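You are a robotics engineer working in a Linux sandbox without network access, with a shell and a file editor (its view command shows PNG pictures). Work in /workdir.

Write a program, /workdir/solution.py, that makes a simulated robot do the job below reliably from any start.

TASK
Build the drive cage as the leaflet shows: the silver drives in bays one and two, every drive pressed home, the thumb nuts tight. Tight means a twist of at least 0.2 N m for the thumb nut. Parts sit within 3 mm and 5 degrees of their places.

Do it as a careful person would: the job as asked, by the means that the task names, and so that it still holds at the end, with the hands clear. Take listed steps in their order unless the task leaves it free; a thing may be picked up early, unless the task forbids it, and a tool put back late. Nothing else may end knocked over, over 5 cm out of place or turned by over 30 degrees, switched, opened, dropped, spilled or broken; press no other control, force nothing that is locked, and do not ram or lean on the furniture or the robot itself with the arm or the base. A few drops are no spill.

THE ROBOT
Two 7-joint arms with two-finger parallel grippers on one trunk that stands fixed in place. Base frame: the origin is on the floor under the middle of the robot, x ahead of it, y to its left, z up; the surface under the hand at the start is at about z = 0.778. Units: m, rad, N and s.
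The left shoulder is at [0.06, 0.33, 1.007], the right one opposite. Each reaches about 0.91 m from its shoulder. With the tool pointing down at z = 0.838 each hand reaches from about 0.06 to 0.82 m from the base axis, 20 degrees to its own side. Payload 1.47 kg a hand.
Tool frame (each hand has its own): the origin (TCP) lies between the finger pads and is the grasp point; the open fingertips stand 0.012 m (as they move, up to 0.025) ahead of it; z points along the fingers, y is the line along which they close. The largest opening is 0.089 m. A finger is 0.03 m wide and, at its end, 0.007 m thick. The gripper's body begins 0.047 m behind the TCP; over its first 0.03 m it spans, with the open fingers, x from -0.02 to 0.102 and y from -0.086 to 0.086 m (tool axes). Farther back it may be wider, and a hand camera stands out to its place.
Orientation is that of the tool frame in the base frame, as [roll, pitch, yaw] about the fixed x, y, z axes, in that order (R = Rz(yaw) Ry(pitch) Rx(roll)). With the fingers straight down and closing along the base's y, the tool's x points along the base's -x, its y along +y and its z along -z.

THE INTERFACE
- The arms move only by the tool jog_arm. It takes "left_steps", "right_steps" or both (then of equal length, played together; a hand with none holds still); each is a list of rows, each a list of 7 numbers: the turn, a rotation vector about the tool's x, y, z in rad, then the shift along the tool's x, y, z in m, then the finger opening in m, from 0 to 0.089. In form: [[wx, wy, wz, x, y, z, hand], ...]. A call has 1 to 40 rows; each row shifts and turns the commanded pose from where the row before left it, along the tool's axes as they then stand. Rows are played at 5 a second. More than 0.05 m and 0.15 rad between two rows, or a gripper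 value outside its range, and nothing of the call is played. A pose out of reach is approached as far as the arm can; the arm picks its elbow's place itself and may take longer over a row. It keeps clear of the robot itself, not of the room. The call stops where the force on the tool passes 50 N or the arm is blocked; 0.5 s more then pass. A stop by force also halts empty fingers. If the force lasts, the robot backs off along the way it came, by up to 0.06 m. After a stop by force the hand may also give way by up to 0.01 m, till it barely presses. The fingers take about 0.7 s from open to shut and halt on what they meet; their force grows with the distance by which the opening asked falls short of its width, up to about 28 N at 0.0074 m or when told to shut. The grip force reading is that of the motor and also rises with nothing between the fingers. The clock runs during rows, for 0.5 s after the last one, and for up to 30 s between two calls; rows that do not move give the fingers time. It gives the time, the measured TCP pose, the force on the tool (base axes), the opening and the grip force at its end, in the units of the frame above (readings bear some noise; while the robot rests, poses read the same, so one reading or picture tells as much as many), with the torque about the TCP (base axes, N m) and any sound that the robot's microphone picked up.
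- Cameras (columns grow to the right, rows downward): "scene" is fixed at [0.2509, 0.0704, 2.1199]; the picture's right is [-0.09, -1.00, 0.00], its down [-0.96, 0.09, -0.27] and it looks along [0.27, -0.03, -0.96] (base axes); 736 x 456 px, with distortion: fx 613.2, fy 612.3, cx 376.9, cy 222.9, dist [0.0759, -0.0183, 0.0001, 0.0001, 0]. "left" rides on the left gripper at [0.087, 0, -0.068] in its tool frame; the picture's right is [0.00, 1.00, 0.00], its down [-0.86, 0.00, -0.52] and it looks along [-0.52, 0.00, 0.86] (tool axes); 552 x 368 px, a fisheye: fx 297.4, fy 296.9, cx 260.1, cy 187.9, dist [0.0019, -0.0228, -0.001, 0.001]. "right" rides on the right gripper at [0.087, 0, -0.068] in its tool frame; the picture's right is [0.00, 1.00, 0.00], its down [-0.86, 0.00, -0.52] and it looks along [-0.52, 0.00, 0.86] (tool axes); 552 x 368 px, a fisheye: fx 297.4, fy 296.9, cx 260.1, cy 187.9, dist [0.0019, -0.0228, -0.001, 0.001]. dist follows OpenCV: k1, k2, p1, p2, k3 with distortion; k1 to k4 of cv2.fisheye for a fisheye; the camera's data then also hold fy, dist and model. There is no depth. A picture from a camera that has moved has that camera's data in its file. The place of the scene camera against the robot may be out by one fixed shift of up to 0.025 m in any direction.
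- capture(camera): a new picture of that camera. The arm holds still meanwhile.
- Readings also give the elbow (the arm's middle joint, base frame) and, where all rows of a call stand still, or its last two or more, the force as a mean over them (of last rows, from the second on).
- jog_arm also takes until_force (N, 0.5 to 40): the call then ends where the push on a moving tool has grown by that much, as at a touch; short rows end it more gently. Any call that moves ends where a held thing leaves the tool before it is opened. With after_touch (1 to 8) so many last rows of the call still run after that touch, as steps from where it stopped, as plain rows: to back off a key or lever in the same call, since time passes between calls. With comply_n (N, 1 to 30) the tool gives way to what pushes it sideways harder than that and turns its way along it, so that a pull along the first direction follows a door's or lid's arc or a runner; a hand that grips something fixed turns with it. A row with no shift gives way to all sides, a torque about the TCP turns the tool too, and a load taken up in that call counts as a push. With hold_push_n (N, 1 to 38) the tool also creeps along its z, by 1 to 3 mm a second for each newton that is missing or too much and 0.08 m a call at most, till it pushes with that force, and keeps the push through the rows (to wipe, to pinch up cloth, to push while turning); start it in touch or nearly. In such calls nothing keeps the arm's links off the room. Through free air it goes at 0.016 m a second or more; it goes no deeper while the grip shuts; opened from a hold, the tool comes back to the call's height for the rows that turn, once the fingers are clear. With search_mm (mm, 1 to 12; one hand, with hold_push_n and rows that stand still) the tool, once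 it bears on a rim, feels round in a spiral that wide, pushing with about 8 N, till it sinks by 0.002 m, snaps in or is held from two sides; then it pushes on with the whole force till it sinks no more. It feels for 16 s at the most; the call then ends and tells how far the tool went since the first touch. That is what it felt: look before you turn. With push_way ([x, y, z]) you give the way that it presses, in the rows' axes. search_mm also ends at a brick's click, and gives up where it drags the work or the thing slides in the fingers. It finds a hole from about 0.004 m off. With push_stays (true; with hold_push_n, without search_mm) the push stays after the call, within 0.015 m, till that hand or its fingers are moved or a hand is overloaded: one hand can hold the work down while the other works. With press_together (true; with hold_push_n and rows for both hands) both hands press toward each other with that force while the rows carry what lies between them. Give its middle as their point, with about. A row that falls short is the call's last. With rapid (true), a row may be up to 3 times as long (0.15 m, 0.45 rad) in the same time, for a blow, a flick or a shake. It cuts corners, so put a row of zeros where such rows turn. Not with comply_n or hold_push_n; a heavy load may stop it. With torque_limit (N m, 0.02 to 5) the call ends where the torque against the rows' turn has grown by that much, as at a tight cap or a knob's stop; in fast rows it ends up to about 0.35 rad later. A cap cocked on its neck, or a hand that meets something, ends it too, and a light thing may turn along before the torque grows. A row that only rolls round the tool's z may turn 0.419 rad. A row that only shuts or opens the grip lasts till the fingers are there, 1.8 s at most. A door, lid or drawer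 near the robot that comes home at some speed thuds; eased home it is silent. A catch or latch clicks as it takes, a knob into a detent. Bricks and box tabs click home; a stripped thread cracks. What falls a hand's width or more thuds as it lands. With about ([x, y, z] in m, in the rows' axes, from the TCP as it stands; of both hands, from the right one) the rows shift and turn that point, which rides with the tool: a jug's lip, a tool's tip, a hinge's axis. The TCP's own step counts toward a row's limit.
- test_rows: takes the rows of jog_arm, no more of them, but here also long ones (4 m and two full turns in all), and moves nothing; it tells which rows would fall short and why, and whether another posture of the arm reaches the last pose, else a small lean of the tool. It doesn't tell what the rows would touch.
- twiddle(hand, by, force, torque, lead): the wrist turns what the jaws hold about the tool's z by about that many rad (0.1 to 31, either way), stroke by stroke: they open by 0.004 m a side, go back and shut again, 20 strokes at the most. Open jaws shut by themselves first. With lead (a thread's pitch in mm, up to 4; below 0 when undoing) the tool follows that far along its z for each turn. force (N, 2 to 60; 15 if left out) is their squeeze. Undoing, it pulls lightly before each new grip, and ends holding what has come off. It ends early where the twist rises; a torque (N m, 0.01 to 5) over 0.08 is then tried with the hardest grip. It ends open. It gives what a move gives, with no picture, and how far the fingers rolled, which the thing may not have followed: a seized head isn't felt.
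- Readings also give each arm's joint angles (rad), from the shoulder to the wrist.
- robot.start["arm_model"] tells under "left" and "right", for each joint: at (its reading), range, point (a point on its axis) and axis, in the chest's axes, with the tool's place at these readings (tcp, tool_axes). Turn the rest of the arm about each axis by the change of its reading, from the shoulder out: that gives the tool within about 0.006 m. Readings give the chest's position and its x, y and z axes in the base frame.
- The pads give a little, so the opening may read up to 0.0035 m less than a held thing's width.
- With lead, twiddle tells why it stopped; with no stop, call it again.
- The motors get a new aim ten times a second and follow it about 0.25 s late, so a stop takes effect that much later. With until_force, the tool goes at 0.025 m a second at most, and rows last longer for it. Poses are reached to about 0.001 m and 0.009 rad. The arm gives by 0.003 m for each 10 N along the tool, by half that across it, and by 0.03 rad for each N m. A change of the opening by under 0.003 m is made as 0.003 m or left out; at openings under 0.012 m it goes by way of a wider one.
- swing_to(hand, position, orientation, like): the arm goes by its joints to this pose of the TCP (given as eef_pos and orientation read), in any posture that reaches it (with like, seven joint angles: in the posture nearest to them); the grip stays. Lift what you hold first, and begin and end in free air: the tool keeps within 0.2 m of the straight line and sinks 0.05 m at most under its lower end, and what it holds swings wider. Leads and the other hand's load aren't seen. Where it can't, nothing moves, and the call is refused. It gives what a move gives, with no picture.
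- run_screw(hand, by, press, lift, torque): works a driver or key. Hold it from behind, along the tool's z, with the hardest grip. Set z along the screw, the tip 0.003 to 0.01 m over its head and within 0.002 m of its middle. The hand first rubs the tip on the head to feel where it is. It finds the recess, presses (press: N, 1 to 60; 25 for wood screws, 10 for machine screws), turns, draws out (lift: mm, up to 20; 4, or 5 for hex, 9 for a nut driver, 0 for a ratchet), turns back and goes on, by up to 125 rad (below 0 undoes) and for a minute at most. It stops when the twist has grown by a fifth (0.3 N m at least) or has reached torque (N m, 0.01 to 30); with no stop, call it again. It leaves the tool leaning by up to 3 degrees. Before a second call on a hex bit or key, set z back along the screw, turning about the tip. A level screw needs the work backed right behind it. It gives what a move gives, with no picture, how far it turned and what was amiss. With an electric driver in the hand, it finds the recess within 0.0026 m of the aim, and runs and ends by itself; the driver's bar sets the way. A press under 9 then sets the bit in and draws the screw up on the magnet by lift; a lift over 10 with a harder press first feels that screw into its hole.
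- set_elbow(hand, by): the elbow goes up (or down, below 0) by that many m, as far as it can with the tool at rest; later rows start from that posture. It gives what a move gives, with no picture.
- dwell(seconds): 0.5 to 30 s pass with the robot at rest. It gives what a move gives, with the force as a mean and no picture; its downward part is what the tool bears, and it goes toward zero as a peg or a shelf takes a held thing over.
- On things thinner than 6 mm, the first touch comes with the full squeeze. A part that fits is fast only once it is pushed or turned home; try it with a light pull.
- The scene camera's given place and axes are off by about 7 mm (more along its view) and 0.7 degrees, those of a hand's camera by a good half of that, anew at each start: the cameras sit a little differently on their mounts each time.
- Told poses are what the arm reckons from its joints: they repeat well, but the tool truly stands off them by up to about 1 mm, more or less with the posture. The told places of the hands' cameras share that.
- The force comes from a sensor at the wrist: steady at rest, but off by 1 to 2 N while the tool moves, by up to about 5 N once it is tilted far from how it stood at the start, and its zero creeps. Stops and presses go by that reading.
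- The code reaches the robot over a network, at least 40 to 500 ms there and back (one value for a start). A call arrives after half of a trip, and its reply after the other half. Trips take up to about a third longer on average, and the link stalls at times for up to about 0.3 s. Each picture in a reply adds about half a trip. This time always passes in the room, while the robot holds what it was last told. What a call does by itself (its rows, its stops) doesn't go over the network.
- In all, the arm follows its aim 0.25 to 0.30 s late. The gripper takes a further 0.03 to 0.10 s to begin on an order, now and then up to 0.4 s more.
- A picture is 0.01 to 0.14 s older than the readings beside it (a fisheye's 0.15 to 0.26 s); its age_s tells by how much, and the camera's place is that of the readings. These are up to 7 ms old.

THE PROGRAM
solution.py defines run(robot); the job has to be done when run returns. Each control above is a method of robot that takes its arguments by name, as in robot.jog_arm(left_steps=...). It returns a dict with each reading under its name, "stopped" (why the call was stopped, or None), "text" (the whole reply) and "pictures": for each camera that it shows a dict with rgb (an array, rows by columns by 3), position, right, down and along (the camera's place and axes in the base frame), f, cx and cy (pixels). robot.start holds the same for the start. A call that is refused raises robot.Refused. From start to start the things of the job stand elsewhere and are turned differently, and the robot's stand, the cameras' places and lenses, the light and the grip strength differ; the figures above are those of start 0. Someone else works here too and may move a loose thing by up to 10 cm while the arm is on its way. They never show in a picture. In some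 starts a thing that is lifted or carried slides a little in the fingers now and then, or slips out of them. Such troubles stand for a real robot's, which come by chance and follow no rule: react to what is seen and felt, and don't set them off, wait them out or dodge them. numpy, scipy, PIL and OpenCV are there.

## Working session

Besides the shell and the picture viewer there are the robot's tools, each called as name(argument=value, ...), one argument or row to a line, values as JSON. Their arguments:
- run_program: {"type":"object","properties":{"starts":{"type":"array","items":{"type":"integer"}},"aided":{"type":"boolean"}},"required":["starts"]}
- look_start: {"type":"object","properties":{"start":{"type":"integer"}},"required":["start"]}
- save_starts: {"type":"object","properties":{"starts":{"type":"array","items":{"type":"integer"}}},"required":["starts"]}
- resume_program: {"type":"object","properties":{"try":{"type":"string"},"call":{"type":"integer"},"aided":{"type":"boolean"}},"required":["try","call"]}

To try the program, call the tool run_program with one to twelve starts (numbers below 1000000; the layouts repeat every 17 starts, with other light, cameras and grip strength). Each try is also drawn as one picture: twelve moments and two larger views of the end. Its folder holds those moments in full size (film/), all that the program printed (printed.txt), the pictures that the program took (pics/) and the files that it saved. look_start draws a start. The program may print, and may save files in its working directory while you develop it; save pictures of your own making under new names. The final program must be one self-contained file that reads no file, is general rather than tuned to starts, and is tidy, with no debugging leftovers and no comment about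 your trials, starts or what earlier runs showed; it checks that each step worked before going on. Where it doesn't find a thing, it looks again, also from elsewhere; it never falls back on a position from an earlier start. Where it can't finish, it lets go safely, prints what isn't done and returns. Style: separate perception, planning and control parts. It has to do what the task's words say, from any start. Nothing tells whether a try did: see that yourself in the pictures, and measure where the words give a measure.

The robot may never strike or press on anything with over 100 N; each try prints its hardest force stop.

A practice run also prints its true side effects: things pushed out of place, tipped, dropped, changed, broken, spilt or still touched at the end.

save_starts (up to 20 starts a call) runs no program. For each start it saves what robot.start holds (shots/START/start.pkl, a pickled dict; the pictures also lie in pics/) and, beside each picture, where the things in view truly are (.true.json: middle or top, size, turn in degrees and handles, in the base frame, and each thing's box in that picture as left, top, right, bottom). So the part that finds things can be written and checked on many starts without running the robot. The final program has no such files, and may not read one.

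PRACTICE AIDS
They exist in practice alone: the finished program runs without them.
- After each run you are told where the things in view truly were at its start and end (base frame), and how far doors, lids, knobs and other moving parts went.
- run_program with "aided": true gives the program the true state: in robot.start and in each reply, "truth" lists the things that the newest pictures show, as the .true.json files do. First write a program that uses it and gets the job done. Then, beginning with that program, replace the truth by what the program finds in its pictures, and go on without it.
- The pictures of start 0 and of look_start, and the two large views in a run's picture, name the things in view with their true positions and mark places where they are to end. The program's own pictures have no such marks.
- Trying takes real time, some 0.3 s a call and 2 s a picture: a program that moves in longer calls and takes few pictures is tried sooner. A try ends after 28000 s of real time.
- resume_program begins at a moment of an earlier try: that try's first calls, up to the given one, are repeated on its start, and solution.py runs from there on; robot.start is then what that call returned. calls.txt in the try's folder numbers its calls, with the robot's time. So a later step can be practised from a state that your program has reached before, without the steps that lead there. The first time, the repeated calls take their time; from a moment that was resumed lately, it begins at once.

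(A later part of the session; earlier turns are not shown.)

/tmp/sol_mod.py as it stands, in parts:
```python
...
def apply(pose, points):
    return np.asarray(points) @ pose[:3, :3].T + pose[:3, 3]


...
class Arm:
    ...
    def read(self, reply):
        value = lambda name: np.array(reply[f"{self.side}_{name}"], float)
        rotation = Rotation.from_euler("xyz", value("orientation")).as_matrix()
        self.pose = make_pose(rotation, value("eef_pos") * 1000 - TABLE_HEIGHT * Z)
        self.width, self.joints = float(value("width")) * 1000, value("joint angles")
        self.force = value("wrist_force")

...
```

```bash
cd /workdir && cat src/30_finding.py; cat dev/rec.py dev/drop.py dev/ev.sh dev/build.py; cat dev/off.py
```

```text
# ----------------------------------------------------------------------------
# Perception: finding the things on the table
# ----------------------------------------------------------------------------

TABLE_AREA = (200, -640), (920, 560)


def besides(things, *left_out):
    return [thing for thing in things if thing not in left_out]


def face_values(views, thing, points, normal, others, image_of):
    """What the pictures hold at some points of a thing's face, wherever they are seen squarely."""
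    values = []
    for view in views:
        pose, eye = thing.pose_in(view), view.eye[:3, 3]
        spots = apply(pose, points)
        pixels = view.project(spots)
        seen = view.camera.shows(pixels) & (unit(eye - spots) @ pose[:3, :3] @ normal > 0.6)
        seen &= ~view.screens(others).hide(eye, spots)
        values.extend(sample(image_of(view), pixels)[seen])
    return np.array(values)


def brightness(views, drive, others):
    """How light a drive's top is, beside its label."""
    points = [(x, y, 100) for x in (-2, 2) for y in (12, 18, 24)]
    values = face_values(views, drive, points, Z, others, lambda view: view.image / np.median(view.image))
    return np.median(values) if len(values) else 0.0


def lettering(views, floor, others):
    """How much print there is where the floor has its bay numbers, over that between them."""
    amounts = []
    for offset in (0, 10):
        points = [(x + offset + dx, y, 4.8) for x in BAYS for dx in (-1.5, 0, 1.5) for y in (-54, -52.5, -51)]
        values = face_values(views, floor, points, Z, others, lambda view: view.tensor[..., 0] + view.tensor[..., 2])
        amounts.append(np.sqrt(values).mean() if len(values) else 1.0)
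    return amounts[0] / amounts[1]


def filled_rack(name):
    size, part, slots = RACKS[name]
    shape = rack_shape(*size)
    for slot in slots:
        shape = shape.joined(KINDS[part].shape, slot)
    return shape


def hull_of(things):
    return sum((thing.hull() for thing in things if thing.holder is None), Boxes())


def detect(grid, thing, poses, others, peaks=1, tries=5, freedom=FLAT):
    """Puts the thing at the best supported free place where it stands in one of these ways. Gives that support."""
    taken = hull_of(others)
    free = (pose for pose in grid.candidates(thing.shape, poses, peaks) if thing.shape.boxes.moved(pose).gap(taken) > -5)
    thing.pose, score = best_fit(grid.views, thing, itertools.islice(free, tries), others, freedom)
    return score


class Survey:
    """Finds everything on the table in pictures from many sides, and calibrates the cameras on it."""

    LARGE = [*RACKS, "floor", "cover"]
    ALL = [*LARGE, "backplane", "leaflet"] + 4 * ["nut"]

    def __init__(self, views, opening):
        self.views, self.things = views, []
        cameras = {view.camera for view in views}
        self.fingers = [calibrate_on_fingers([view for view in views if view.camera is camera], opening) for camera in cameras]
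        self.search(self.LARGE, 0.28)
        refine(views, {**{thing: FLAT for thing in self.things}, **{fingers: FIXED for fingers in self.fingers},
                       **{camera: MOUNT_ERROR for camera in cameras}, **{view: ARM_ERROR for view in views}},
               reaches=(5, 4, 3, 2, 2, 2))
        self.things = [thing for thing in self.things if support(views, thing, besides(self.things, thing))[0] > 0.4]
        self.search(self.ALL, 0.38)

    def missing(self, names=ALL):
        return list((Counter(names) - Counter(thing.name for thing in self.things)).elements())

    def search(self, names, needed):
        grid = EdgeGrid(self.views, *TABLE_AREA, known=self.things)
        for name in self.missing(names):
            if name in RACKS:
                shape, poses = filled_rack(name), spins(5, 180)
            elif name == "leaflet":
                shape, poses = leaflet_shape(), [turn(Z, yaw) for yaw in range(-130, -49, 2)]
            else:
                shape = KINDS[name].shape
                poses = {"nut": spins(360), "backplane": [shift(z=10) @ spin for spin in spins(5)]}.get(name, spins(4, 180))
            thing = Thing(name, shape, np.eye(4))
            score = detect(grid, thing, poses, self.things, peaks=30 if name == "nut" else 2)
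            #D log('survey',name,fmt(thing.pose),'%.2f'%score)
            if score > needed:
                self.things.append(thing)

    def itemised(self):
        """The things one by one, each the right way round, with the drives told apart."""
        things = []
        for thing in self.things:
            if thing.name in RACKS:
                size, name, slots = RACKS[thing.name]
                things += [Thing(name, KINDS[name].shape, thing.pose @ slot) for slot in slots]
                thing = Thing(thing.name, rack_shape(*size), thing.pose)
            elif thing.name == "backplane":
                things.append(Thing("stand", stand_shape(), at_height(thing.pose, 0)))
            things.append(thing)
        for thing in things:
            others = besides(things, thing)
            ways = [thing.at(thing.pose), thing.at(thing.pose @ HALF_TURN)]
            if thing.name == "floor":
                #D log('floor',[(lettering(self.views, way, others),support(self.views,way,others)[0]) for way in ways])
                thing.pose = max(ways, key=lambda way: lettering(self.views, way, others)).pose
            elif thing.name in ("backplane", "wall", "black drive"):
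                #D log(thing.name,[(fmt(p),round(s,2)) for way in ways for p,s in [best_fit(self.views, thing, [way.pose], others)]])
                thing.pose = best_fit(self.views, thing, [way.pose for way in ways], others)[0]
        drives = [thing for thing in things if thing.name == "black drive"]
        #D log('drives',[round(brightness(self.views, drive, besides(things, drive)),2) for drive in drives])
        for drive in sorted(drives, key=lambda drive: brightness(self.views, drive, besides(things, drive)))[3:]:
            drive.name = "silver drive"
        return things


def stances(shape, tilts, heights, step):
    """Poses in which a shape rests on a face or leans on an edge, but for a half turn about its own upright."""
    corners, rotations = shape.hull.corners().reshape(-1, 3), []
    for tilt, flip in itertools.product(tilts, (np.eye(4), turn(X, 180))):
        for rotation in (turn(X, tilt) @ flip, turn(Y, tilt) @ flip, turn(X, 90) @ turn(Z, tilt) @ flip):
            if not any(np.allclose(rotation[2], other[2], atol=1e-3) for other in rotations):
                rotations.append(rotation)
    return [raised(spin @ rotation, height - apply(rotation, corners)[:, 2].min())
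            for rotation in rotations for spin in spins(step, 180) for height in heights]


def lookalikes(shape, pose):
    """The pose, and those that half turns about the shape's middle make of it."""
    middle = shift(*shape.middle())
    return [pose] + [pose @ middle @ turn(axis, 180) @ inverse(middle) for axis in (X, Y, Z)]


def in_own_axes(freedom, pose):
    return (freedom.reshape(2, 3) @ np.abs(pose[:3, :3])).ravel()


def levelled(shape, pose):
    """The nearest pose in which the shape has a face square on the table."""
    axis = pose[:3, np.abs(pose[2, :3]).argmax()]
    middle = shift(*apply(pose, shape.middle()))
    pose = middle @ make_pose(rotation_of(np.cross(axis, Z) * np.sign(axis[2]))) @ inverse(middle) @ pose
    return raised(pose, -shape.hull.moved(pose).corners()[..., 2].min())


class Scene:
    """What is known to stand on the table. The cage is its floor joined with the parts fitted so far."""

    HELD = np.array([4, 0.3, 5, 0.0007, 0.08, 0.004])
    OFFERED = np.array([3, 2, 3, 0.03, 0.06, 0.03])
    SETTLED = np.array([2, 2, 0.5, 0.002, 0.002, 0.02])
    OTHER_ARM = np.array([1, 1, 1, 0.002, 0.002, 0.002])

    def __init__(self, things):
        self.things, self.fitted = things, []
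        self.cage = self.named("floor")[0]

    def named(self, name):
        return [thing for thing in self.things if thing.name == name]

    def others(self, *things):
        return besides(self.things, *things)

    def absorb(self, part, seat):
        self.things.remove(part)
        self.fitted.append((part.name, seat))
        self.cage.shape = self.cage.shape.joined(part.shape, seat)
        self.cage.pose = shift(*self.cage.pose[:2, 3]) @ turn(Z, yaw_of(self.cage.pose))

    def confirm(self, views, thing):
        """Brings a thing's pose up to date, or raises Lost if it is not about where it was."""
        freedom = in_own_axes(self.OFFERED if thing.holder else self.SETTLED, thing.pose)
        pose, score = best_fit(views, thing, [thing.pose], self.others(thing), freedom)
        #D log('  confirm',thing.name,'%.2f'%score,support(views,thing.at(pose),self.others(thing))[1],difference(thing.pose,pose)*[1,1,1,57,57,57])
        if score < 0.3:
            raise Lost(thing, "is not where it was")
        thing.pose = pose

    def locate(self, views, thing, hints):
        """Finds a thing near where it was, in whatever way it stands, lies or leans. Tells whether it did."""
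        others, centre = self.others(thing), thing.pose[:2, 3]
        grid = EdgeGrid(views, centre - 200, centre + 200, 4.0, known=others)
        tops = np.unique((hull_of(others).corners()[hull_of(others).distances(np.r_[centre, 60])[:, 0] < 120, :, 2].max(1) / 4).round()) * 4
        if thing is self.cage:
            searches = [[turn(Z, yaw_of(thing.pose) + yaw) for yaw in range(-60, 61, 4)]]
        else:
            searches = (stances(thing.shape, *search) for search in (
                ((0, 90), [0], 5), (np.arange(0, 180, 7.5), [0], 7.5),
                ((0, 90), range(4, 130, 4), 7.5), (range(0, 180, 10), tops[tops < 125], 10)))
        found = [best_fit(views, thing, hints, others, FREE)]
        #D log('  hint',thing.name,fmt(found[0][0]),'%.2f'%found[0][1])
        for poses in searches:
            if max(score for _, score in found) > 0.5:
                break
            trial = thing.at(thing.pose)
            score = detect(grid, trial, poses, others, 2, 10, FLAT if thing is self.cage else FREE)
            found.append((trial.pose, score) if thing is self.cage else best_fit(views, thing, lookalikes(thing.shape, trial.pose), others, FREE))
            #D log('  search',len(poses),fmt(found[-1][0]),'%.2f'%found[-1][1],support(views,thing.at(found[-1][0]),others)[1])
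        pose, score = max(found, key=lambda result: result[1])
        level = levelled(thing.shape, pose)
        level, level_score = best_fit(views, thing, [level], others, in_own_axes(FLAT, level))
        if score > 0.36:
            thing.pose = level if level_score > score - 0.04 else pose
        return score > 0.36

    def measure_held(self, views, part):
        """Finds how a held part sits in the fingers and lies to the cage, from its own and the other hand's view."""
        freedom = in_own_axes(self.HELD, part.pose)
        stage = {self.cage: self.SETTLED, **{view: self.OTHER_ARM for view in views[1:]}}
        #D before=part.pose,self.cage.pose,views[-1].pose
        refine(views, stage, self.others(self.cage), (5, 4, 3))
        if support(views, self.cage, self.others(self.cage))[0] < 0.25:
            raise Lost(self.cage, "is not where it was")
        slides = [shift(z=slide) @ part.pose for slide in (0, 4, -4, 8, 12, 16)]
        pose, score = best_fit(views, part, slides, self.others(part), freedom)
        if score < 0.42:
            slews = [shift(x) @ turn(Y, angle) @ slide for slide in slides for x in (0, -6, 6) for angle in (0, -8, 8, -16, 16)]
            pose, score = best_fit(views, part, slews, self.others(part), freedom)
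        if score < 0.25:
            raise Trouble(f"the {part.name} is not made out in the hand")
        part.pose = pose
        refine(views, {part: freedom, **stage}, self.others(part, self.cage), (2, 2, 2))
        #D log('  held',np.array([support(views, thing, self.others(thing))[0] for thing in (part, self.cage)]),*[difference(a,b)*[1,1,1,57,57,57] for a,b in zip(before,(part.pose,self.cage.pose,views[-1].pose))])

    def heights_in(self, part, seat):
        """The poses that a part passes in its guides, from its seat upward."""
        return [self.cage.pose @ raised(seat, height) for height in np.arange(0, KINDS[part.name].engaged - seat[2, 3] + 3, 5)]

    def is_in_guides(self, part, seat):
        kind = KINDS[part.name]
        relative = inverse(self.cage.pose @ seat) @ part.pose
        turned = min(apart(relative, symmetry)[1] for symmetry in kind.symmetries)
        return (part.holder is None and np.hypot(*relative[:2, 3]) < 3 and seat[2, 3] + relative[2, 3] < kind.engaged + 1
                and (tilt_of(relative) < 8 if part.name == "nut" else turned < 4))

    def find_in_guides(self, views, part, seat):
        """Finds how high a released part stands, or raises Lost if it is not in its guides."""
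        freedom = np.array([1, 1, 3, 0.01, 0.01, 0.01])
        pose, score = best_fit(views, part, self.heights_in(part, seat), self.others(part), freedom)
        #D log('  seat','%.2f'%score,support(views,part.at(pose),self.others(part))[1],difference(self.cage.pose @ seat, pose)*[1,1,1,57,57,57])
        if score < 0.3 or not self.is_in_guides(part.at(pose), seat):
            raise Lost(part, "is not in its guides")
        part.pose = pose
import pickle as _pickle, time as _time, os as _os
np.set_printoptions(precision=1,suppress=True,linewidth=200)
LOG=open('log.txt','w'); REC={'shots':[]}; NCALL=[0]; NOW=[0]; T0=_time.time(); BUILDER=[]
def log(*a): print(f'[{NCALL[0]} {NOW[0]:.0f}s]',*[np.array2string(x,precision=2) if isinstance(x,np.ndarray) and np.abs(x).max()<1 and len(x)==2 else x for x in a],file=LOG,flush=True)
def fmt(p): return f'({p[0,3]:.1f},{p[1,3]:.1f},{p[2,3]:.1f}) yaw {yaw_of(p):.1f} tilt {tilt_of(p):.1f}'
_call=Rig.call
def call(self,name,**a):
    NCALL[0]+=1
    r=_call(self,name,**a); NOW[0]=r.get('t',NOW[0]); self.reply=r
    for l in r['text'].splitlines():
        if 'heard' in l: log('    ',l[:80])
    if r.get('stopped') and 'as much as was asked' not in r['stopped']: log('     STOP',r['stopped'][:110])
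    if name=='capture':
        B=BUILDER[-1] if BUILDER else None
        REC['shots'].append(dict(n=NCALL[0],side=a['camera'],tools={k:m.pose for k,m in self.arms.items()},widths={k:m.width for k,m in self.arms.items()},joints={k:m.joints for k,m in self.arms.items()},mounts={k:m.camera and m.camera.pose for k,m in self.arms.items()},truth=r.get('truth'),
            things=B and B.scene and [(t.name,t.pose,t.holder) for t in B.scene.things],fitted=B and B.scene and list(getattr(B.scene,'fitted',[]))))
        _pickle.dump(REC,open('rec.pkl','wb'))
    return r
Rig.call=call
def truth_near(thing):
    key={'floor':'floor','wall':'wall','silver drive':'flash','black drive':'disk','nut':'nut'}.get(thing.name,thing.name)
    m=apply(thing.pose,thing.shape.middle()); T=[(np.array(t['centre'])*1e3-778*Z,t['yaw'],t['tilt']) for s in REC['shots'][-12:] for t in s['truth'] or [] if key in t['name']]
    return 'middle',m,'truth',min(T,key=lambda t:np.linalg.norm(t[0]-m),default=None)
def note_locate(thing,hints,count):
    REC.setdefault('locates',[]).append(dict(index=BUILDER[-1].scene.things.index(thing),hints=hints,ns=[s['n'] for s in REC['shots'][-count:]])); _pickle.dump(REC,open('rec.pkl','wb'))
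_init=Builder.__init__
def init(self,robot): _init(self,robot); BUILDER.append(self)
Builder.__init__=init
_run=run
def run(robot):
    log('env',_os.cpu_count(),_os.environ.get('OMP_NUM_THREADS'),_os.environ.get('OPENBLAS_NUM_THREADS'))
    try: _run(robot)
    except Exception:
        import traceback; log(traceback.format_exc()); print('EXC',traceback.format_exc().splitlines()[-1])
    log('real %.0f cpu %.0f'%(_time.time()-T0,_time.process_time()))
# test of the recovery: lets parts fall on purpose somewhere on their carry
_rng=np.random.default_rng(int.from_bytes(_os.urandom(4),'little')); DROPPED=set()
CHANCE={'floor':0.1,'backplane':0.2,'wall':0.2,'divider':0.3,'silver drive':0.3,'black drive':0.3,'cover':0.4,'nut':0.4}
_play=Arm.play
def play(self,poses,opening=None,rest=0,**o):
    poses=list(poses)
    if self.held is not None and len(poses)>12 and not o and id(self.held) not in DROPPED:
        DROPPED.add(id(self.held))
        if _rng.random()<CHANCE[self.held.name]:
            k=int(_rng.integers(1,len(poses)-2)); log('TEST DROP',self.held.name,k,len(poses),fmt(poses[k]@self.held.pose))
            if k>36: _play(self,poses[:k-30]); poses=poses[k-30:]; k=30
            ps=[self.target,*poses[:k+3]]; ch=[difference(a,b) for a,b in zip(ps,ps[1:])]
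            rows=[[*c[3:].tolist(),*(c[:3]/1000).tolist(),0.0 if i<k else (self.width+7)/1000] for i,c in enumerate(ch)]
            self.rig.call('jog_arm',**{self.side+'_steps':rows}); self.target=self.pose; self.opening=min(self.width,89)
            raise Lost(self.part_with(),'was let fall as a test')
    return _play(self,poses,opening,rest,**o)
Arm.play=play
#!/bin/bash
# events of runs: dev/ev.sh 028 [starts]
p=$1; shift
for r in $( [ $# -gt 0 ] && for s in "$@"; do echo runs/${p}_start$s; done || ls -d runs/${p}_start*); do echo "== $r $(tail -1 $r/log.txt)"
grep -E "TEST DROP|TROUBLE|FOUND|HAND OVER|STOP|  search |  hint |True$|heard: [^s]" $r/log.txt | grep -v "enter .*True$" | sed -E 's/ yaw / y/g; s/ tilt / t/g; s/\.[0-9]\b//g; s/array//g; s/[ ]+/ /g; s/ [0-9]+s\]/]/; s/.(middle|truth).,//g' | uniq -f1 | cut -c1-170; done
import glob,sys,re
def source(debug=False):
    s=''.join(open(f).read() for f in sorted(glob.glob('/workdir/src/*.py')))
    return re.sub(r'(?m)^( *)#D (.*\n)', r'\1\2' if debug else '', s)
if __name__=='__main__':
    s=source(len(sys.argv)>1)
    for extra in sys.argv[1:]: s+='\n\n'+open(extra).read()
    open('/workdir/solution.py','w').write(s); compile(s,'solution.py','exec'); print(len(s.splitlines()),'lines')
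"""offline helpers: from off import * gives the program's names too"""
import os; os.environ["OPENBLAS_NUM_THREADS"]="1"; os.environ["OMP_NUM_THREADS"]="1"
import sys,json,glob,time,pickle; sys.path.insert(0,'/workdir/dev')
import build
open('/tmp/sol_mod.py','w').write(build.source(True)+'\nlog=print\nfmt=lambda p:f"({p[0,3]:.1f},{p[1,3]:.1f},{p[2,3]:.1f}) yaw {yaw_of(p):.1f} tilt {tilt_of(p):.1f}"'); sys.path.insert(0,'/tmp')
from sol_mod import *
np.set_printoptions(precision=2,suppress=True,linewidth=200)
def pic(f):
    p=json.load(open(f[:-4]+'.json')); p['rgb']=cv2.imread(f)[:,:,::-1].copy(); return p
def start_of(n): return pickle.load(open(f'/workdir/shots/{n%17}/start.pkl','rb'))
def rtool(r,side): return make_pose(Rotation.from_euler('xyz',r[side+'_orientation']).as_matrix(),np.array(r[side+'_eef_pos'])*1000-778*Z)
def cams(n,run=None):
    s=start_of(n); return {k:Camera(k,pic(f'{run}/pics/000_{k}.png') if run else s['pictures'][k],rtool(s,k)) for k in ('left','right')}
def view(C,f,w=None):
    k='left' if 'left' in f.split('/')[-1] else 'right'; v=View(C[k],pic(f),{},Boxes()); v.file=f; v.w=w
    if w is not None and 'hand_boxes' in globals(): v.hands=hand_boxes(w).moved(v.pose)
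    return v
def overlay(v,things,others=(),scale=3,crop=None,g=1.0,reach=2,pad=12):
    im=cv2.resize(np.clip(v.image**g*255,0,255).astype(np.uint8)[:,:,::-1],None,fx=scale,fy=scale,interpolation=cv2.INTER_CUBIC).copy(); allp=[]
    for _,t,seen in sightings([v],things,others):
        P,off,st,_=measure(v,t,seen,reach); T=t.shape.outline(t.pose_in(v),v.eye[:3,3])[1][seen]
        a=v.project(P); d=unit(v.project(P+0.1*T)-a); allp.append(a)
        for ai,di,o,s in zip(a,d,off,st):
            q=s*np.exp(-(o/1.2)**2); c=(0,255,0) if q>0.5 else (0,255,255) if q>0.2 else (0,0,255)
            p0,p1=(((ai+k*di+0.5)*scale-0.5)*16 for k in (-0.9,0.9)); cv2.line(im,tuple(p0.astype(int)),tuple(p1.astype(int)),c,1,cv2.LINE_AA,4)
    if crop is None and allp:
        a=np.concatenate(allp); crop=[*np.maximum(a.min(0)-pad,0),*(a.max(0)+pad)]
    if crop is not None and crop!='all':
        x0,y0,x1,y1=(int(c*scale) for c in crop); im=im[y0:y1,x0:x1]
    return im
def sheet(ims,out='/tmp/a.png',width=1400):
    rows=[[]]
    for i in ims:
        i=cv2.copyMakeBorder(i[:,:width-3],0,3,0,3,0)
        if sum(j.shape[1] for j in rows[-1])+i.shape[1]>width: rows.append([])
        rows[-1].append(i)
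    R=[]
    for r in rows:
        H=max(i.shape[0] for i in r); R.append(np.hstack([cv2.copyMakeBorder(i,0,H-i.shape[0],0,0,0) for i in r]))
    W=max(r.shape[1] for r in R); cv2.imwrite(out,np.vstack([cv2.copyMakeBorder(r,0,0,0,W-r.shape[1],0) for r in R]))
def fmt(p): return f'({p[0,3]:.1f},{p[1,3]:.1f},{p[2,3]:.1f}) yaw {yaw_of(p):.1f} tilt {tilt_of(p):.1f}'
def truths(n): return json.load(open(f'/workdir/shots/{n%17}/pics/000_scene.true.json'))['things']
def ortho(v,pose,ax,val,ur,vr,s=5,g=1,grid=10):
    u=np.arange(ur[0]*s,ur[1]*s+1)/s; w=np.arange(vr[1]*s,vr[0]*s-1,-1)/s
    U,V=np.meshgrid(u,w); W=np.full_like(U,val)
    vs=v if isinstance(v,list) else [v]
    P=apply(pose,np.stack({'z':(U,V,W),'y':(U,W,V),'x':(W,U,V)}[ax],-1))
    im=np.mean([cv2.remap(x.image[:,:,::-1].copy(),x.project(P).astype(np.float32),None,cv2.INTER_CUBIC) for x in vs],0)
    im=np.clip(im,0,1)**g; lo,hi=np.percentile(im,[0.5,99.5]); im=np.clip((im-lo)/(hi-lo)*255,0,255).astype(np.uint8).copy()
    for a in range(int(np.ceil(ur[0]/grid))*grid,int(ur[1])+1,grid):
        cv2.putText(im,str(a),(int((a-ur[0])*s)-8,10),0,0.35,(0,255,255),1)
        for b in range(int(np.ceil(vr[0]/grid))*grid,int(vr[1])+1,grid):
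            cv2.drawMarker(im,(int((a-ur[0])*s),int((vr[1]-b)*s)),(0,0,255),cv2.MARKER_CROSS,5,1)
    for b in range(int(np.ceil(vr[0]/grid))*grid,int(vr[1])+1,grid): cv2.putText(im,str(b),(0,int((vr[1]-b)*s)+4),0,0.35,(0,255,255),1)
    return im
TOLD=make_pose(Rotation.from_matrix(np.array([[0,1,0],[-0.856,0,-0.517],[-0.517,0,0.856]]).T).as_matrix(),(86.8,0,-67.6))@nudge([-0.43,0.1,0.11,0.00022,0.00174,0.00015])
def cams(n,run=None):
    s=start_of(n); return {k:Camera(k,p,picture_pose(p)@inverse(TOLD)) for k in ('left','right') for p in [pic(f'{run}/pics/000_{k}.png') if run else s['pictures'][k]]}
def mount_err(c): return difference(c.told_mount,c.pose)*[1,1,1,1e3,1e3,1e3]
def audit(pairs,others=(),reach=3,fold=None,minn=25):
    """pairs: (views, thing). per straight edge (folded by symmetry): the shift in mm that fits best"""
    G={}
    for views,th in pairs:
        S=th.shape.samples
        for v,_,seen in sightings(views,[th],[o for o in others if o is not th]):
            P,off,st,g=measure(v,th,seen,reach); g=g@th.pose_in(v)[:3,:3]
            for s,o,w,gi in zip(S[seen],off,st,g):
                a=np.abs(s[3:6]).argmax()
                if abs(s[3+a])<0.999: continue
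                p=s[:3].copy(); gi=gi.copy(); p[a]=0
                for k in (fold or ()):
                    if p[k]<0: p[k]*=-1; gi[k]*=-1
                if s[12]: G.setdefault(('post',abs(s[12])),[]).append((o,w,np.array([np.linalg.norm(gi)*-np.sign(s[12])*np.sign(gi@np.cross(s[:3]-apply(inverse(th.pose_in(v)),v.eye[:3,3]),s[3:6])*(1 if not fold else 0) or 1),0,0]))); continue
                G.setdefault(('xyz'[a],*np.round(p,1)),[]).append((o,w,gi))
    for k,L in sorted(G.items(),key=str):
        if len(L)<minn or k[0]=='post': continue
        o,w,g=(np.array(x) for x in zip(*L)); x=np.zeros(3)
        for sc in (2,1,0.7,0.7):
            ww=w/(1+((o-g@x)/sc)**2); H=g.T*ww@g+np.eye(3)*3; x=np.linalg.solve(H,g.T@(ww*o))
        print('  ',k[0],np.array(k[1:]),'n',len(L),'str %.2f in %.2f'%(w.mean(),(w*np.exp(-((o-g@x)/1.2)**2)).mean()),'shift',np.round(x,1)+0,'sd',np.round(np.sqrt(np.diag(np.linalg.inv(H)))*(np.array(list('xyz'))!=k[0]),1))
def load2():
    D=pickle.load(open('/workdir/dev/fit2.pkl','rb')); C=cams(2); V={}
    for k in C: C[k].pose=D['C'][k]
    for k,(f,p) in D['V'].items(): V[k]=view(C,f,89); V[k].pose=p
    sh=dict(floor=floor_shape,bp=backplane_shape,w=wall_shape,cover=cover_shape,div=divider_shape,dr=drive_shape,rw=lambda:rack_shape(166,88,24),rdiv=lambda:rack_shape(212,94,24),rdr=lambda:rack_shape(226,92,29))
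    return C,V,{n:Thing(n,sh[n.rstrip('0123456789')](),p) for n,p in D['T'].items()}
def survey_views(run,n,w=None):
    C=cams(n,run); fs=[f for f in sorted(glob.glob(run+'/pics/*_[lr]*.png')) if '/000_' not in f]
    return C,[view(C,f,w) for f in fs]
def load(run):
    R=pickle.load(open(run+'/rec.pkl','rb')); fs=[f for f in sorted(glob.glob(run+'/pics/*_[lr]*.png'),key=lambda f:int(f.split('/')[-1].split('_')[0])) if '/000_' not in f]
    for s,f in zip(R['shots'],fs): s['file']=f
    return R
def shot_view(C,s):
    k=s['side']; p=pic(s['file'])
    if k not in C: C[k]=Camera(k,p,s['tools'][k]); C[k].told_mount=C[k].pose
    v=View(C[k],p,s['tools'],sum((hand_boxes(s['widths'][j]).moved(s['tools'][j]) for j in s['tools']),Boxes())); v.file=s['file']; v.n=s['n']; return v
def true_pose(t): return shift(t['centre'][0]*1e3,t['centre'][1]*1e3,(t['centre'][2]-t['size'][2]/2)*1e3-778)@turn(Z,t['yaw'])
def saved_things(run):
    P,T,C=pickle.load(open(run+'/fit.pkl','rb'))
    return [Thing(n,shape_of(n),p) for n,p in T]+[Thing('stand',stand_shape(),at_height(p,0)) for n,p in T if n=='backplane']
def shape_of(n): return stand_shape() if n=='stand' else rack_shape(*RACKS[n][0]) if n in RACKS else leaflet_shape() if n=='leaflet' else KINDS[n].shape
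def state(R,*ns):
    """views at these call numbers and the scene as believed before the first"""
    S=[s for s in R['shots'] if s['n'] in ns]; C={}; V=[shot_view(C,s) for s in S]
    for k in C: C[k].pose=S[0]['mounts'][k]
    sc=Scene([Thing(n,shape_of(n),p,h) for n,p,h in S[0]['things']])
    for n,seat in S[0]['fitted']: sc.cage.shape=sc.cage.shape.joined(shape_of(n),seat)
    return V,sc,S
def held_of(sc): return next(t for t in sc.things if t.holder)
def truth_of(S,name): return [(np.array(t['centre'])*1e3-778*Z,t['yaw'],t['tilt']) for s in S[:1] for t in s['truth'] or [] if name in t['name']]
```

```bash
cd /workdir && for r in runs/028_start{0,6,9,8,1,7} runs/027_start*; do echo "== $r"; grep -n -B4 -A4 -E "enter wall" $r/log.txt | grep -E "held|line up|enter|lower|search|seat|STOP" | cut -c1-230 | sed 's/  */ /g'; done | head -120
```

```text
== runs/028_start0
78-[93 254s] held [0.63 0.7 ] [ 0.8 -0.2 -0.2 0. -0.2 0.1] [-0.4 -2.7 -0.3 -0. 0.1 -0. ] [ 2.1 -0.7 -0.6 -0.1 0.1 0.1]
79-[93 254s] line up [-1.3 -1.9 15.7 0.1 0.2 0.3]
80-[96 256s] held [0.65 0.69] [-0.3 -0.1 -0.2 0. 0.1 0.1] [ 0. -0.1 -0.2 -0. 0. -0. ] [ 2.1 -0.9 -0.5 -0.1 0.1 0.1]
81-[96 256s] line up [-0.8 1. -2.2 0.1 0.3 0.4]
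82:[98 259s] enter wall 121.0 [0.04 0.06] [ 0.3 0.4 -0.7] False
83-[99 265s] lower wall 6.3 [2.7 1.1 0.1] []
84-[103 268s] seat 0.57 322 [ 0.7 0.8 2.1 0.6 -0.2 0.1]
98-[121 328s] held [0.36 0.54] [ 0.1 -0.2 -1.7 0.1 0.1 -0.2] [-0.1 -0.5 -0.6 -0. 0.1 -0.1] [ 0.1 0.1 -0.1 0.1 -0.1 -0.1]
99-[121 328s] line up [ 3.7 -0.1 15. 0.4 0.1 -0.5]
100-[124 331s] held [0.38 0.53] [ 0.4 0.1 0.5 0.1 -0.4 -0. ] [ 0.2 0.1 -0. -0. 0. 0. ] [ 0.3 0.2 0. 0.1 -0.1 -0.1]
101-[124 331s] line up [-1.1 0.2 -0.7 0.5 0.5 -0.5]
102:[126 336s] enter wall 121.1 [-0.53 0.48] [ 0. 0.6 -1. ] False
103-[127 337s] lower wall 119.5 [ 0.2 -0.1 0. ] []
104-[131 341s] seat 0.34 405 [ -0.3 1.6 102.4 0.4 -0.2 0.3]
== runs/028_start6
74-[90 238s] held [0.57 0.72] [ 1.1 -0.2 -1.1 0. -0. -0.1] [ 0.1 -0.6 -0.2 0.1 -0. 0.1] [ 0.3 -0.8 -0.2 -0.1 0.1 0. ]
75-[90 238s] line up [-1.4 -1.4 17.4 -0.3 0. 0.1]
76-[93 241s] held [0.59 0.71] [ 0.2 0. -0.1 0. -0.3 0. ] [ 0.1 -0. -0.3 0. 0. -0.1] [ 0.4 -0.9 0.2 -0.1 0.1 0.1]
77-[93 241s] line up [-0.8 -0.3 0. -0.3 -0.3 0.2]
78:[95 244s] enter wall 122.5 [ 1.3 -0. ] [ 0. -0.1 -0.9] False
79-[96 246s] lower wall 118.0 [-0.1 -0.2 0.3] []
80-[100 249s] seat 0.46 323 [ 1. 0.8 112.4 1. -0.2 -0.6]
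92-[120 331s] held [0.51 0.58] [-1.3 -0.6 0.3 0. 0.1 -0.4] [-0.1 1. 0.1 0.1 0. 0.1] [ 0.5 0.3 -1.2 -0. 0.1 -0.1]
93-[120 331s] line up [-1.3 0.8 17.5 0. -0.3 -0.4]
94-[123 333s] held [0.56 0.58] [-0.8 0. -0.1 0. -0.3 0.1] [ 0.1 0. 0.1 0. -0. 0.1] [ 0.4 -0.1 -1.2 -0.1 0.1 -0.1]
95-[123 333s] line up [-1.4 -0.6 -0.8 -0.1 0.1 0.2]
96:[125 337s] enter wall 123.0 [-0.29 0.1 ] [ 0.1 0.1 -0.9] False
97-[126 338s] lower wall 115.1 [ 0.2 1.7 -1.4] []
98-[130 342s] seat 0.28 314 [ -0.5 1.7 109.9 0.3 -0.3 -0.2]
== runs/028_start9
78-[96 251s] held [0.39 0.66] [-1.2 0. 1.4 0. 0.9 -0.1] [-0.1 -0.2 0. 0. 0. 0. ] [ 1. -0.2 0. -0.1 0.1 0. ]
79-[96 251s] line up [-1.6 -0.5 11.6 0.6 0.1 -0.1]
80-[99 254s] held [0.59 0.65] [ -1. -0. -17.6 0. 0.2 0. ] [ 0.2 -0.2 -0.3 0. -0. -0. ] [ 1.3 -0.5 0.7 -0. 0.2 0. ]
81-[99 254s] line up [ -1.4 -0.7 -16. 0.1 0.2 -0.1]
82:[101 259s] enter wall 123.7 [-1.1 0.8] [ 1.6 2.3 -2.6] False
83-[102 261s] lower wall 117.7 [ 1. 1.3 -0.6] []
84-[106 264s] seat 0.59 328 [ -0.4 1.2 113.7 0.4 -0.1 0.2]
158-[182 648s] held [0.56 0.53] [-0.9 -0.1 -0.1 0. 0. -0. ] [-0.4 0.8 -0.2 0.1 -0.1 -0. ] [ 0.8 -0.1 -0.5 -0. 0. -0. ]
159-[182 648s] line up [ 0.4 0.1 17.7 -0.2 -0.3 0. ]
160-[185 651s] held [0.56 0.52] [-0.5 0.1 -0. 0. 0.1 0. ] [-0.1 0.3 0. 0.1 -0.1 0. ] [ 1. -0.4 -0.7 -0.1 0. 0. ]
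161-[185 651s] line up [ 0.6 -0.5 -0.3 0.2 -0.2 0.1]
162:[187 655s] enter wall 122.5 [0.36 0.97] [-0.3 -0.4 -1.1] False
163-[188 661s] lower wall 6.6 [-1. -0.4 2.7] []
164-[192 665s] seat 0.54 295 [ 0. 1.1 1.5 0.1 0.2 -0.1]
== runs/028_start8
78-[97 234s] held [0.55 0.71] [-0.1 0. -0. 0. 0. 0. ] [ 0.1 0. -0.1 0. 0. 0. ] [ 0.3 -1. -0.3 -0. 0.1 0.1]
79-[97 234s] line up [-0.1 1.7 0.4 0. 0.1 0.2]
80-[100 236s] held [0.55 0.71] [ 0. 0.1 0. 0. 0. -0. ] [-0.1 -0. -0.1 0. -0. -0. ] [ 0.4 -0.9 -0.4 -0. 0.1 0.1]
81-[100 236s] line up [-0.1 1.6 0.6 -0. 0.1 0.2]
82:[102 240s] enter wall 129.3 [0.84 0.71] [ 0.5 -0.1 0.2] True
83-[103 250s] STOP stopped in row 40 (right hand): it sank and bears again, or is held from two sides; the commanded pose is now 
84-[103 250s] search 115.0 [-0.3 -1.9] t axes: [[1.0, 0.0, -0.0001], [0.0, 1.0, -0.0001], [0.0001, 0.0001, 1.0]] stopped in row 40 (right hand): it sank and bears again, or is held from two sides; the commanded pose is now the m
85-[104 255s] lower wall 7.4 [ 0.3 0.3 -1.2] []
86-[108 259s] seat 0.49 347 [ 2.2 -1.4 1.5 0.1 -0.3 0.6]
98-[127 332s] held [0.53 0.55] [-1. -0.3 -4.9 0. -0.3 -0.3] [ 0.5 0.8 0.3 -0.1 -0.1 0.1] [ 0.4 0.4 -0.8 -0.1 -0. 0.1]
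99-[127 332s] line up [-1.7 1.3 12.3 0. 0.2 -0.6]
100-[130 334s] held [0.54 0.56] [-0.1 -0. -0.2 0. 0. -0. ] [ 0.2 -0. -0.1 -0. 0. -0.1] [ 0.4 0.6 -0.6 -0.1 -0. 0.1]
101-[130 334s] line up [-0.9 0.1 -0.1 0. 0.2 -0.1]
102:[132 338s] enter wall 123.0 [-0.49 -0.29] [ 0. -0.3 -0.8] False
103-[133 343s] lower wall 6.3 [ 0. -1.3 2.9] []
104-[137 347s] seat 0.58 273 [-1.9 0.5 0.7 0.2 0.2 0.2]
== runs/028_start1
== runs/028_start7
== runs/027_start1
== runs/027_start13
== runs/027_start8
```

```bash
cd /workdir && ls runs/028_start0 | head; sed -n 1,3p runs/028_start0/calls.txt | cut -c1-300; grep -n "comply" runs/028_start0/calls.txt | cut -c1-400 | head -5; ls runs/028_start0/film | head -20
```

```text
calls.txt
film
film.png
log.txt
pics
printed.txt
rec.pkl
solution.py
1 1.0 s jog_arm
2 2.6 s jog_arm
3 6.1 s swing_to
00_0s.png
01_28s.png
02_79s.png
03_143s.png
04_193s.png
05_250s.png
06_361s.png
07_466s.png
08_582s.png
09_734s.png
10_1010s.png
11_1155s.png
```

```bash
cd /workdir && cat > solution.py <<'EOF'
import numpy as np
from scipy.spatial.transform import Rotation as R
np.set_printoptions(precision=2,suppress=True,linewidth=200)
def run(robot):
    s=robot.start; side=min(('left','right'),key=lambda k:abs(s[k+'_width']-0.007))
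    p0=np.array(s[side+'_eef_pos']); Rm=R.from_euler('xyz',s[side+'_orientation']).as_matrix()
    def go(d,n=3,**o):
        v=Rm.T@(np.array(d)/1000)
        r=robot.jog_arm(**{side+'_steps':[[0,0,0,*v.tolist(),0.0]]+[[0,0,0,0,0,0,0.0]]*n},**o)
        print(d,(np.array(r[side+'_eef_pos'])-p0)*1000,np.array(r[side+'_wrist_force']),np.array(r[side+'_wrist_torque']),(r['stopped'] or '')[:60]); return r
    print(side,p0,s[side+'_orientation'])
    for i in range(9):
        r=go((0,0,-1.5))
        if abs(r[side+'_wrist_force'][2])>7: break
    for d in [(1,0,0),(-2,0,0),(1,0,0),(0,1,0),(0,-2,0),(0,1,0)]:
        go(d)
EOF
```

```text
(no output)
```

resume_program(
  try="028_start6",
  call=95,
)

```text
start 6: the program ran to its end; ended at 262 s after 13 calls; force stops 0; side effects: dc wall1 is still touched; picture: runs/029_start6/film.png
truly, at the start (base frame, m): cage floor middle [0.39, 0.059, 0.843], turned 96.0 degrees; backplane middle [0.655, 0.06, 0.793], turned -90.0 degrees; grooved wall middle [0.604, -0.145, 0.837], turned -90.0 degrees; grooved wall middle [0.656, -0.145, 0.837], turned 90.0 degrees; divider middle [0.49, 0.385, 0.822], turned -90.0 degrees; divider middle [0.49, 0.349, 0.822], turned -90.0 degrees; divider middle [0.49, 0.313, 0.822], turned -90.0 degrees; divider middle [0.49, 0.277, 0.822], turned -90.0 degrees; divider middle [0.49, 0.241, 0.822], turned -90.0 degrees; divider middle [0.49, 0.205, 0.822], turned -90.0 degrees; cage cover middle [0.426, -0.133, 0.792], turned -2.0 degrees; flash drive middle [0.615, 0.249, 0.832], turned -90.0 degrees; flash drive middle [0.615, 0.387, 0.832], turned -90.0 degrees; disk drive middle [0.615, 0.203, 0.832], turned -90.0 degrees; disk drive middle [0.615,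 0.295, 0.832], turned -90.0 degrees; disk drive middle [0.615, 0.341, 0.832], turned -90.0 degrees
truly, at the end (base frame, m): cage floor middle [0.42, 0.046, 0.843], turned -90.0 degrees; backplane middle [0.42, 0.046, 0.793], turned -90.0 degrees; grooved wall middle [0.461, 0.047, 0.952], turned 90.0 degrees; grooved wall middle [0.656, -0.145, 0.837], turned 90.0 degrees; divider middle [0.49, 0.385, 0.822], turned -90.0 degrees; divider middle [0.49, 0.349, 0.822], turned -90.0 degrees; divider middle [0.49, 0.313, 0.822], turned -90.0 degrees; divider middle [0.49, 0.277, 0.822], turned -90.0 degrees; divider middle [0.49, 0.241, 0.822], turned -90.0 degrees; divider middle [0.49, 0.205, 0.822], turned -90.0 degrees; cage cover middle [0.426, -0.133, 0.792], turned -2.0 degrees; flash drive middle [0.615, 0.249, 0.832], turned -90.0 degrees; flash drive middle [0.615, 0.387, 0.832], turned -90.0 degrees; disk drive middle [0.615, 0.203, 0.832], turned -90.0 degrees; disk drive middle [0.615, 0.295, 0.832], turned -90.0 degrees; disk drive middle [0.615, 0.341, 0.832], turned -90.0 degrees
right [0.46 0.05 0.99] [-3.138, 0.002, 1.567]
(0, 0, -1.5) [ 0.   0.1 -1.1] [ 0.1  0.2 -0.9] [-0.03  0.01 -0.02] 
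(0, 0, -1.5) [-0.1  0.  -2.3] [-0.2  0.1 -0.8] [-0.01 -0.03 -0.01] 
(0, 0, -1.5) [-0.1 -0.1 -3.8] [ 0.1  0.3 -0.7] [-0.05  0.02  0.  ] 
(0, 0, -1.5) [ 0.1 -0.2 -4.3] [ 0.2 -0.1  1.1] [-0.02  0.01  0.  ] 
(0, 0, -1.5) [ 0.1 -0.1 -4.3] [-0.5 -0.8  3.8] [-0.03  0.06  0.  ] 
(0, 0, -1.5) [ 0.2 -0.1 -4.3] [-1.3 -1.8  6.9] [-0.09  0.1   0.01] 
(0, 0, -1.5) [ 0.3 -0.1 -4.3] [-1.6 -2.2  8.5] [-0.11  0.12  0.  ] 
(1, 0, 0) [ 0.4 -0.1 -4.3] [-1.5 -2.2  8.5] [-0.1   0.13 -0.01] 
(-2, 0, 0) [ 0.  -0.1 -4.3] [-0.1 -1.   7.9] [-0.14  0.03  0.  ] 
(1, 0, 0) [ 0.  -0.1 -4.3] [-0.1 -0.9  7.8] [-0.13  0.03  0.01] 
(0, 1, 0) [ 0.4 -0.1 -4.3] [-1.4 -3.6  8.5] [-0.09  0.1   0.02] 
(0, -2, 0) [ 0.1 -0.1 -4.3] [-0.5  0.3  7.5] [-0.12  0.04 -0.03] 
(0, 1, 0) [ 0.  -0.1 -4.3] [-0.2 -1.2  7.8] [-0.12  0.01  0.02]
```

```bash
cd /workdir && cat > solution.py <<'EOF'
import numpy as np
from scipy.spatial.transform import Rotation as R
np.set_printoptions(precision=2,suppress=True,linewidth=200)
def run(robot):
    s=robot.start; side=min(('left','right'),key=lambda k:abs(s[k+'_width']-0.007))
    def P(r): return np.array(r[side+'_eef_pos'])*1000,R.from_euler('xyz',r[side+'_orientation'])
    p0,R0=P(s); cur=[p0,R0]
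    def go(d,rot=(0,0,0),n=2,steps=1,**o):
        Q=R.from_rotvec(np.radians(rot)); piv=p0-[0,0,88]
        p=piv+Q.apply(p0-piv)+d; Rn=Q*R0
        v=cur[1].inv().apply(p-cur[0])/1000/steps; w=(cur[1].inv()*Rn).as_rotvec()/steps
        r=robot.jog_arm(**{side+'_steps':[[*w.tolist(),*v.tolist(),0.0]]*steps+[[0,0,0,0,0,0,0.0]]*n},**o)
        cur[:]=P(r) if r['stopped'] else (p,Rn)
        return r
    def show(r): return f"{P(r)[0]-p0} F{np.array(r[side+'_wrist_force'])} T{np.array(r[side+'_wrist_torque'])} {bool(r['stopped'])}"
    for d,rot in [((0,0,0),(0,0,0)),((1.5,0,0),(0,0,0)),((-1.5,0,0),(0,0,0)),((0,1.5,0),(0,0,0)),((0,-1.5,0),(0,0,0)),((0,0,0),(1,0,0)),((0,0,0),(-1,0,0)),((0,0,0),(0,1,0)),((0,0,0),(0,-1,0)),((0,0,0),(0,0,0.8)),((0,0,0),(0,0,-0.8))]:
        go((0,0,2)); a=go(np.array(d)+[0,0,0],rot,3); b=go(np.array(d)+[0,0,-12],rot,0,6,until_force=5)
        print(d,rot,'\n   ',show(a),'\n   ',show(b)); go(np.array(d)+[0,0,0],rot)
EOF
```

```text
(no output)
```

resume_program(
  try="028_start6",
  call=95,
)

```text
start 6: the program ran to its end; ended at 304 s after 44 calls; force stops 0; side effects: dc wall1 is still touched; picture: runs/030_start6/film.png
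truly, at the start (base frame, m): cage floor middle [0.39, 0.059, 0.843], turned 96.0 degrees; backplane middle [0.655, 0.06, 0.793], turned -90.0 degrees; grooved wall middle [0.604, -0.145, 0.837], turned -90.0 degrees; grooved wall middle [0.656, -0.145, 0.837], turned 90.0 degrees; divider middle [0.49, 0.385, 0.822], turned -90.0 degrees; divider middle [0.49, 0.349, 0.822], turned -90.0 degrees; divider middle [0.49, 0.313, 0.822], turned -90.0 degrees; divider middle [0.49, 0.277, 0.822], turned -90.0 degrees; divider middle [0.49, 0.241, 0.822], turned -90.0 degrees; divider middle [0.49, 0.205, 0.822], turned -90.0 degrees; cage cover middle [0.426, -0.133, 0.792], turned -2.0 degrees; flash drive middle [0.615, 0.249, 0.832], turned -90.0 degrees; flash drive middle [0.615, 0.387, 0.832], turned -90.0 degrees; disk drive middle [0.615, 0.203, 0.832], turned -90.0 degrees; disk drive middle [0.615, 0.295, 0.832], turned -90.0 degrees; disk drive middle [0.615, 0.341, 0.832], turned -90.0 degrees
truly, at the end (base frame, m): cage floor middle [0.42, 0.046, 0.843], turned -90.0 degrees; backplane middle [0.42, 0.045, 0.793], turned -90.0 degrees; grooved wall middle [0.461, 0.047, 0.956], turned 89.0 degrees; grooved wall middle [0.656, -0.145, 0.837], turned 90.0 degrees; divider middle [0.49, 0.385, 0.822], turned -90.0 degrees; divider middle [0.49, 0.349, 0.822], turned -90.0 degrees; divider middle [0.49, 0.313, 0.822], turned -90.0 degrees; divider middle [0.49, 0.277, 0.822], turned -90.0 degrees; divider middle [0.49, 0.241, 0.822], turned -90.0 degrees; divider middle [0.49, 0.205, 0.822], turned -90.0 degrees; cage cover middle [0.426, -0.133, 0.792], turned -2.0 degrees; flash drive middle [0.615, 0.249, 0.832], turned -90.0 degrees; flash drive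 middle [0.615, 0.387, 0.832], turned -90.0 degrees; disk drive middle [0.615, 0.203, 0.832], turned -90.0 degrees; disk drive middle [0.615, 0.295, 0.832], turned -90.0 degrees; disk drive middle [0.615, 0.341, 0.832], turned -90.0 degrees
(0, 0, 0) (0, 0, 0) 
    [-0.1 -0.1  0.7] F[ 0.1  0.3 -1. ] T[-0.05  0.02 -0.02] False 
    [ 0.  -0.1 -4.4] F[0.1 0.  0.2] T[0.03 0.01 0.  ] True
(1.5, 0, 0) (0, 0, 0) 
    [ 0.8 -0.2 -0.3] F[-0.1  0.3 -1. ] T[-0.05  0.01 -0.01] False 
    [ 1.1 -0.1 -4.5] F[0.  0.3 0.1] T[-0.02  0.01 -0.01] True
(-1.5, 0, 0) (0, 0, 0) 
    [-0.6  0.   0.7] F[ 1.7  0.2 -0.7] T[-0.06 -0.09 -0.1 ] False 
    [-0.8 -0.1 -4.5] F[0.9 0.3 0.4] T[-0.03 -0.06 -0.06] True
(0, 1.5, 0) (0, 0, 0) 
    [-0.7  0.3 -0.3] F[ 0.5 -1.6 -0.7] T[-0.18 -0.03 -0.04] False 
    [-0.8  0.3 -4.3] F[ 0.3 -2.1 -0.3] T[-0.16 -0.06 -0.04] True
(0, -1.5, 0) (0, 0, 0) 
    [ 0.1 -0.3  0.2] F[ 0.6  0.3 -0.9] T[-0.07 -0.04  0.03] False 
    [ 0.2  0.2 -4.8] F[0.3 0.7 0.3] T[-0.17  0.    0.  ] True
(0, 0, 0) (1, 0, 0) 
    [ 0.4 -2.1 -0.4] F[-0.1  0.6 -1.1] T[-0.08  0.   -0.01] False 
    [ 0.3 -1.8 -4.5] F[ 0.8  0.4 -0.2] T[-0.04 -0.07 -0.02] True
(0, 0, 0) (-1, 0, 0) 
    [0.  0.9 0.1] F[ 0.7  0.1 -1. ] T[-0.05 -0.04 -0.01] False 
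    [-0.1  1.2 -3.6] F[ 0.1 -0.2 -0.2] T[ 0.03  0.01 -0.01] True
(0, 0, 0) (0, 1, 0) 
    [1.4 0.  0.2] F[ 0.4  0.2 -0.9] T[-0.03 -0.03 -0.02] False 
    [ 1.7  0.5 -4.1] F[ 1.8  1.3 -0.2] T[ 0.07 -0.04 -0.09] True
(0, 0, 0) (0, -1, 0) 
    [-1.7 -0.6 -0.3] F[ 1.7  0.5 -0.8] T[-0.06 -0.05 -0.01] False 
    [ -1.4  -0.8 -11.6] F[2.5 1.  0.1] T[ 0.06 -0.14  0.  ] False
(0, 0, 0) (0, 0, 0.8) 
    [ 0.3 -0.1 -0.1] F[ 0.9  0.1 -1.2] T[-0.03 -0.09 -0.08] False 
    [ 0.4 -0.6 -3.8] F[ 2.6  1.4 -0.6] T[ 0.08 -0.14 -0.16] True
(0, 0, 0) (0, 0, -0.8) 
    [-0.2  0.   0.3] F[ 2.5  0.8 -0.8] T[ 0.03 -0.12  0.14] False 
    [-0.1  0.1 -5.3] F[ 1.   0.3 -0.1] T[-0.16 -0.09  0.05] True
```

```bash
cd /workdir && python3 - <<'EOF'
s=open('solution.py').read()
s=s[:s.index("    for d,rot in [")]
s+='''    def raw(rows,**o):
        r=robot.jog_arm(**{side+'_steps':rows},**o); cur[:]=P(r); return r
    def wig(rad,n=40):
        a=np.arange(n+1)*2*np.pi/8; rr=rad*np.minimum(np.arange(n+1)/8,1)*np.minimum((n-np.arange(n+1))/4,1)
        d=np.diff(np.c_[rr*np.cos(a),rr*np.sin(a)],axis=0)/1000
        return [[0,0,0,x,y,0,0.0] for x,y in d.tolist()]
    for mode in ('search','wig2','wig3'):
      for d,rot in [((0,0,0),(0,0,0)),((1.5,1,0),(0,0,0)),((-1,1,0),(0,0,0.6)),((0,0,0),(0,1,0))]:
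        go((0,0,2),steps=8); a=go(np.array(d)+[0,0,0],rot,3); b=go(np.array(d)+[0,0,-22],rot,0,10,until_force=5)
        print(mode,d,rot,'\\n   ',show(b))
        for k in range(2):
            if P(b)[0][2]-p0[2]<-15: break
            t=b['t']
            b=raw([[0,0,0,0,0,0,0.0]]*40,hold_push_n=6,search_mm=2) if mode=='search' else raw(wig(float(mode[-1]),24),hold_push_n=3)
            print('   ',show(b),'%.1f'%(b['t']-t),(b['stopped'] or '')[30:90])
        go(np.array(d)+[0,0,0],rot,steps=8)
'''
open('solution.py','w').write(s)
EOF
```

```text
(no output)
```

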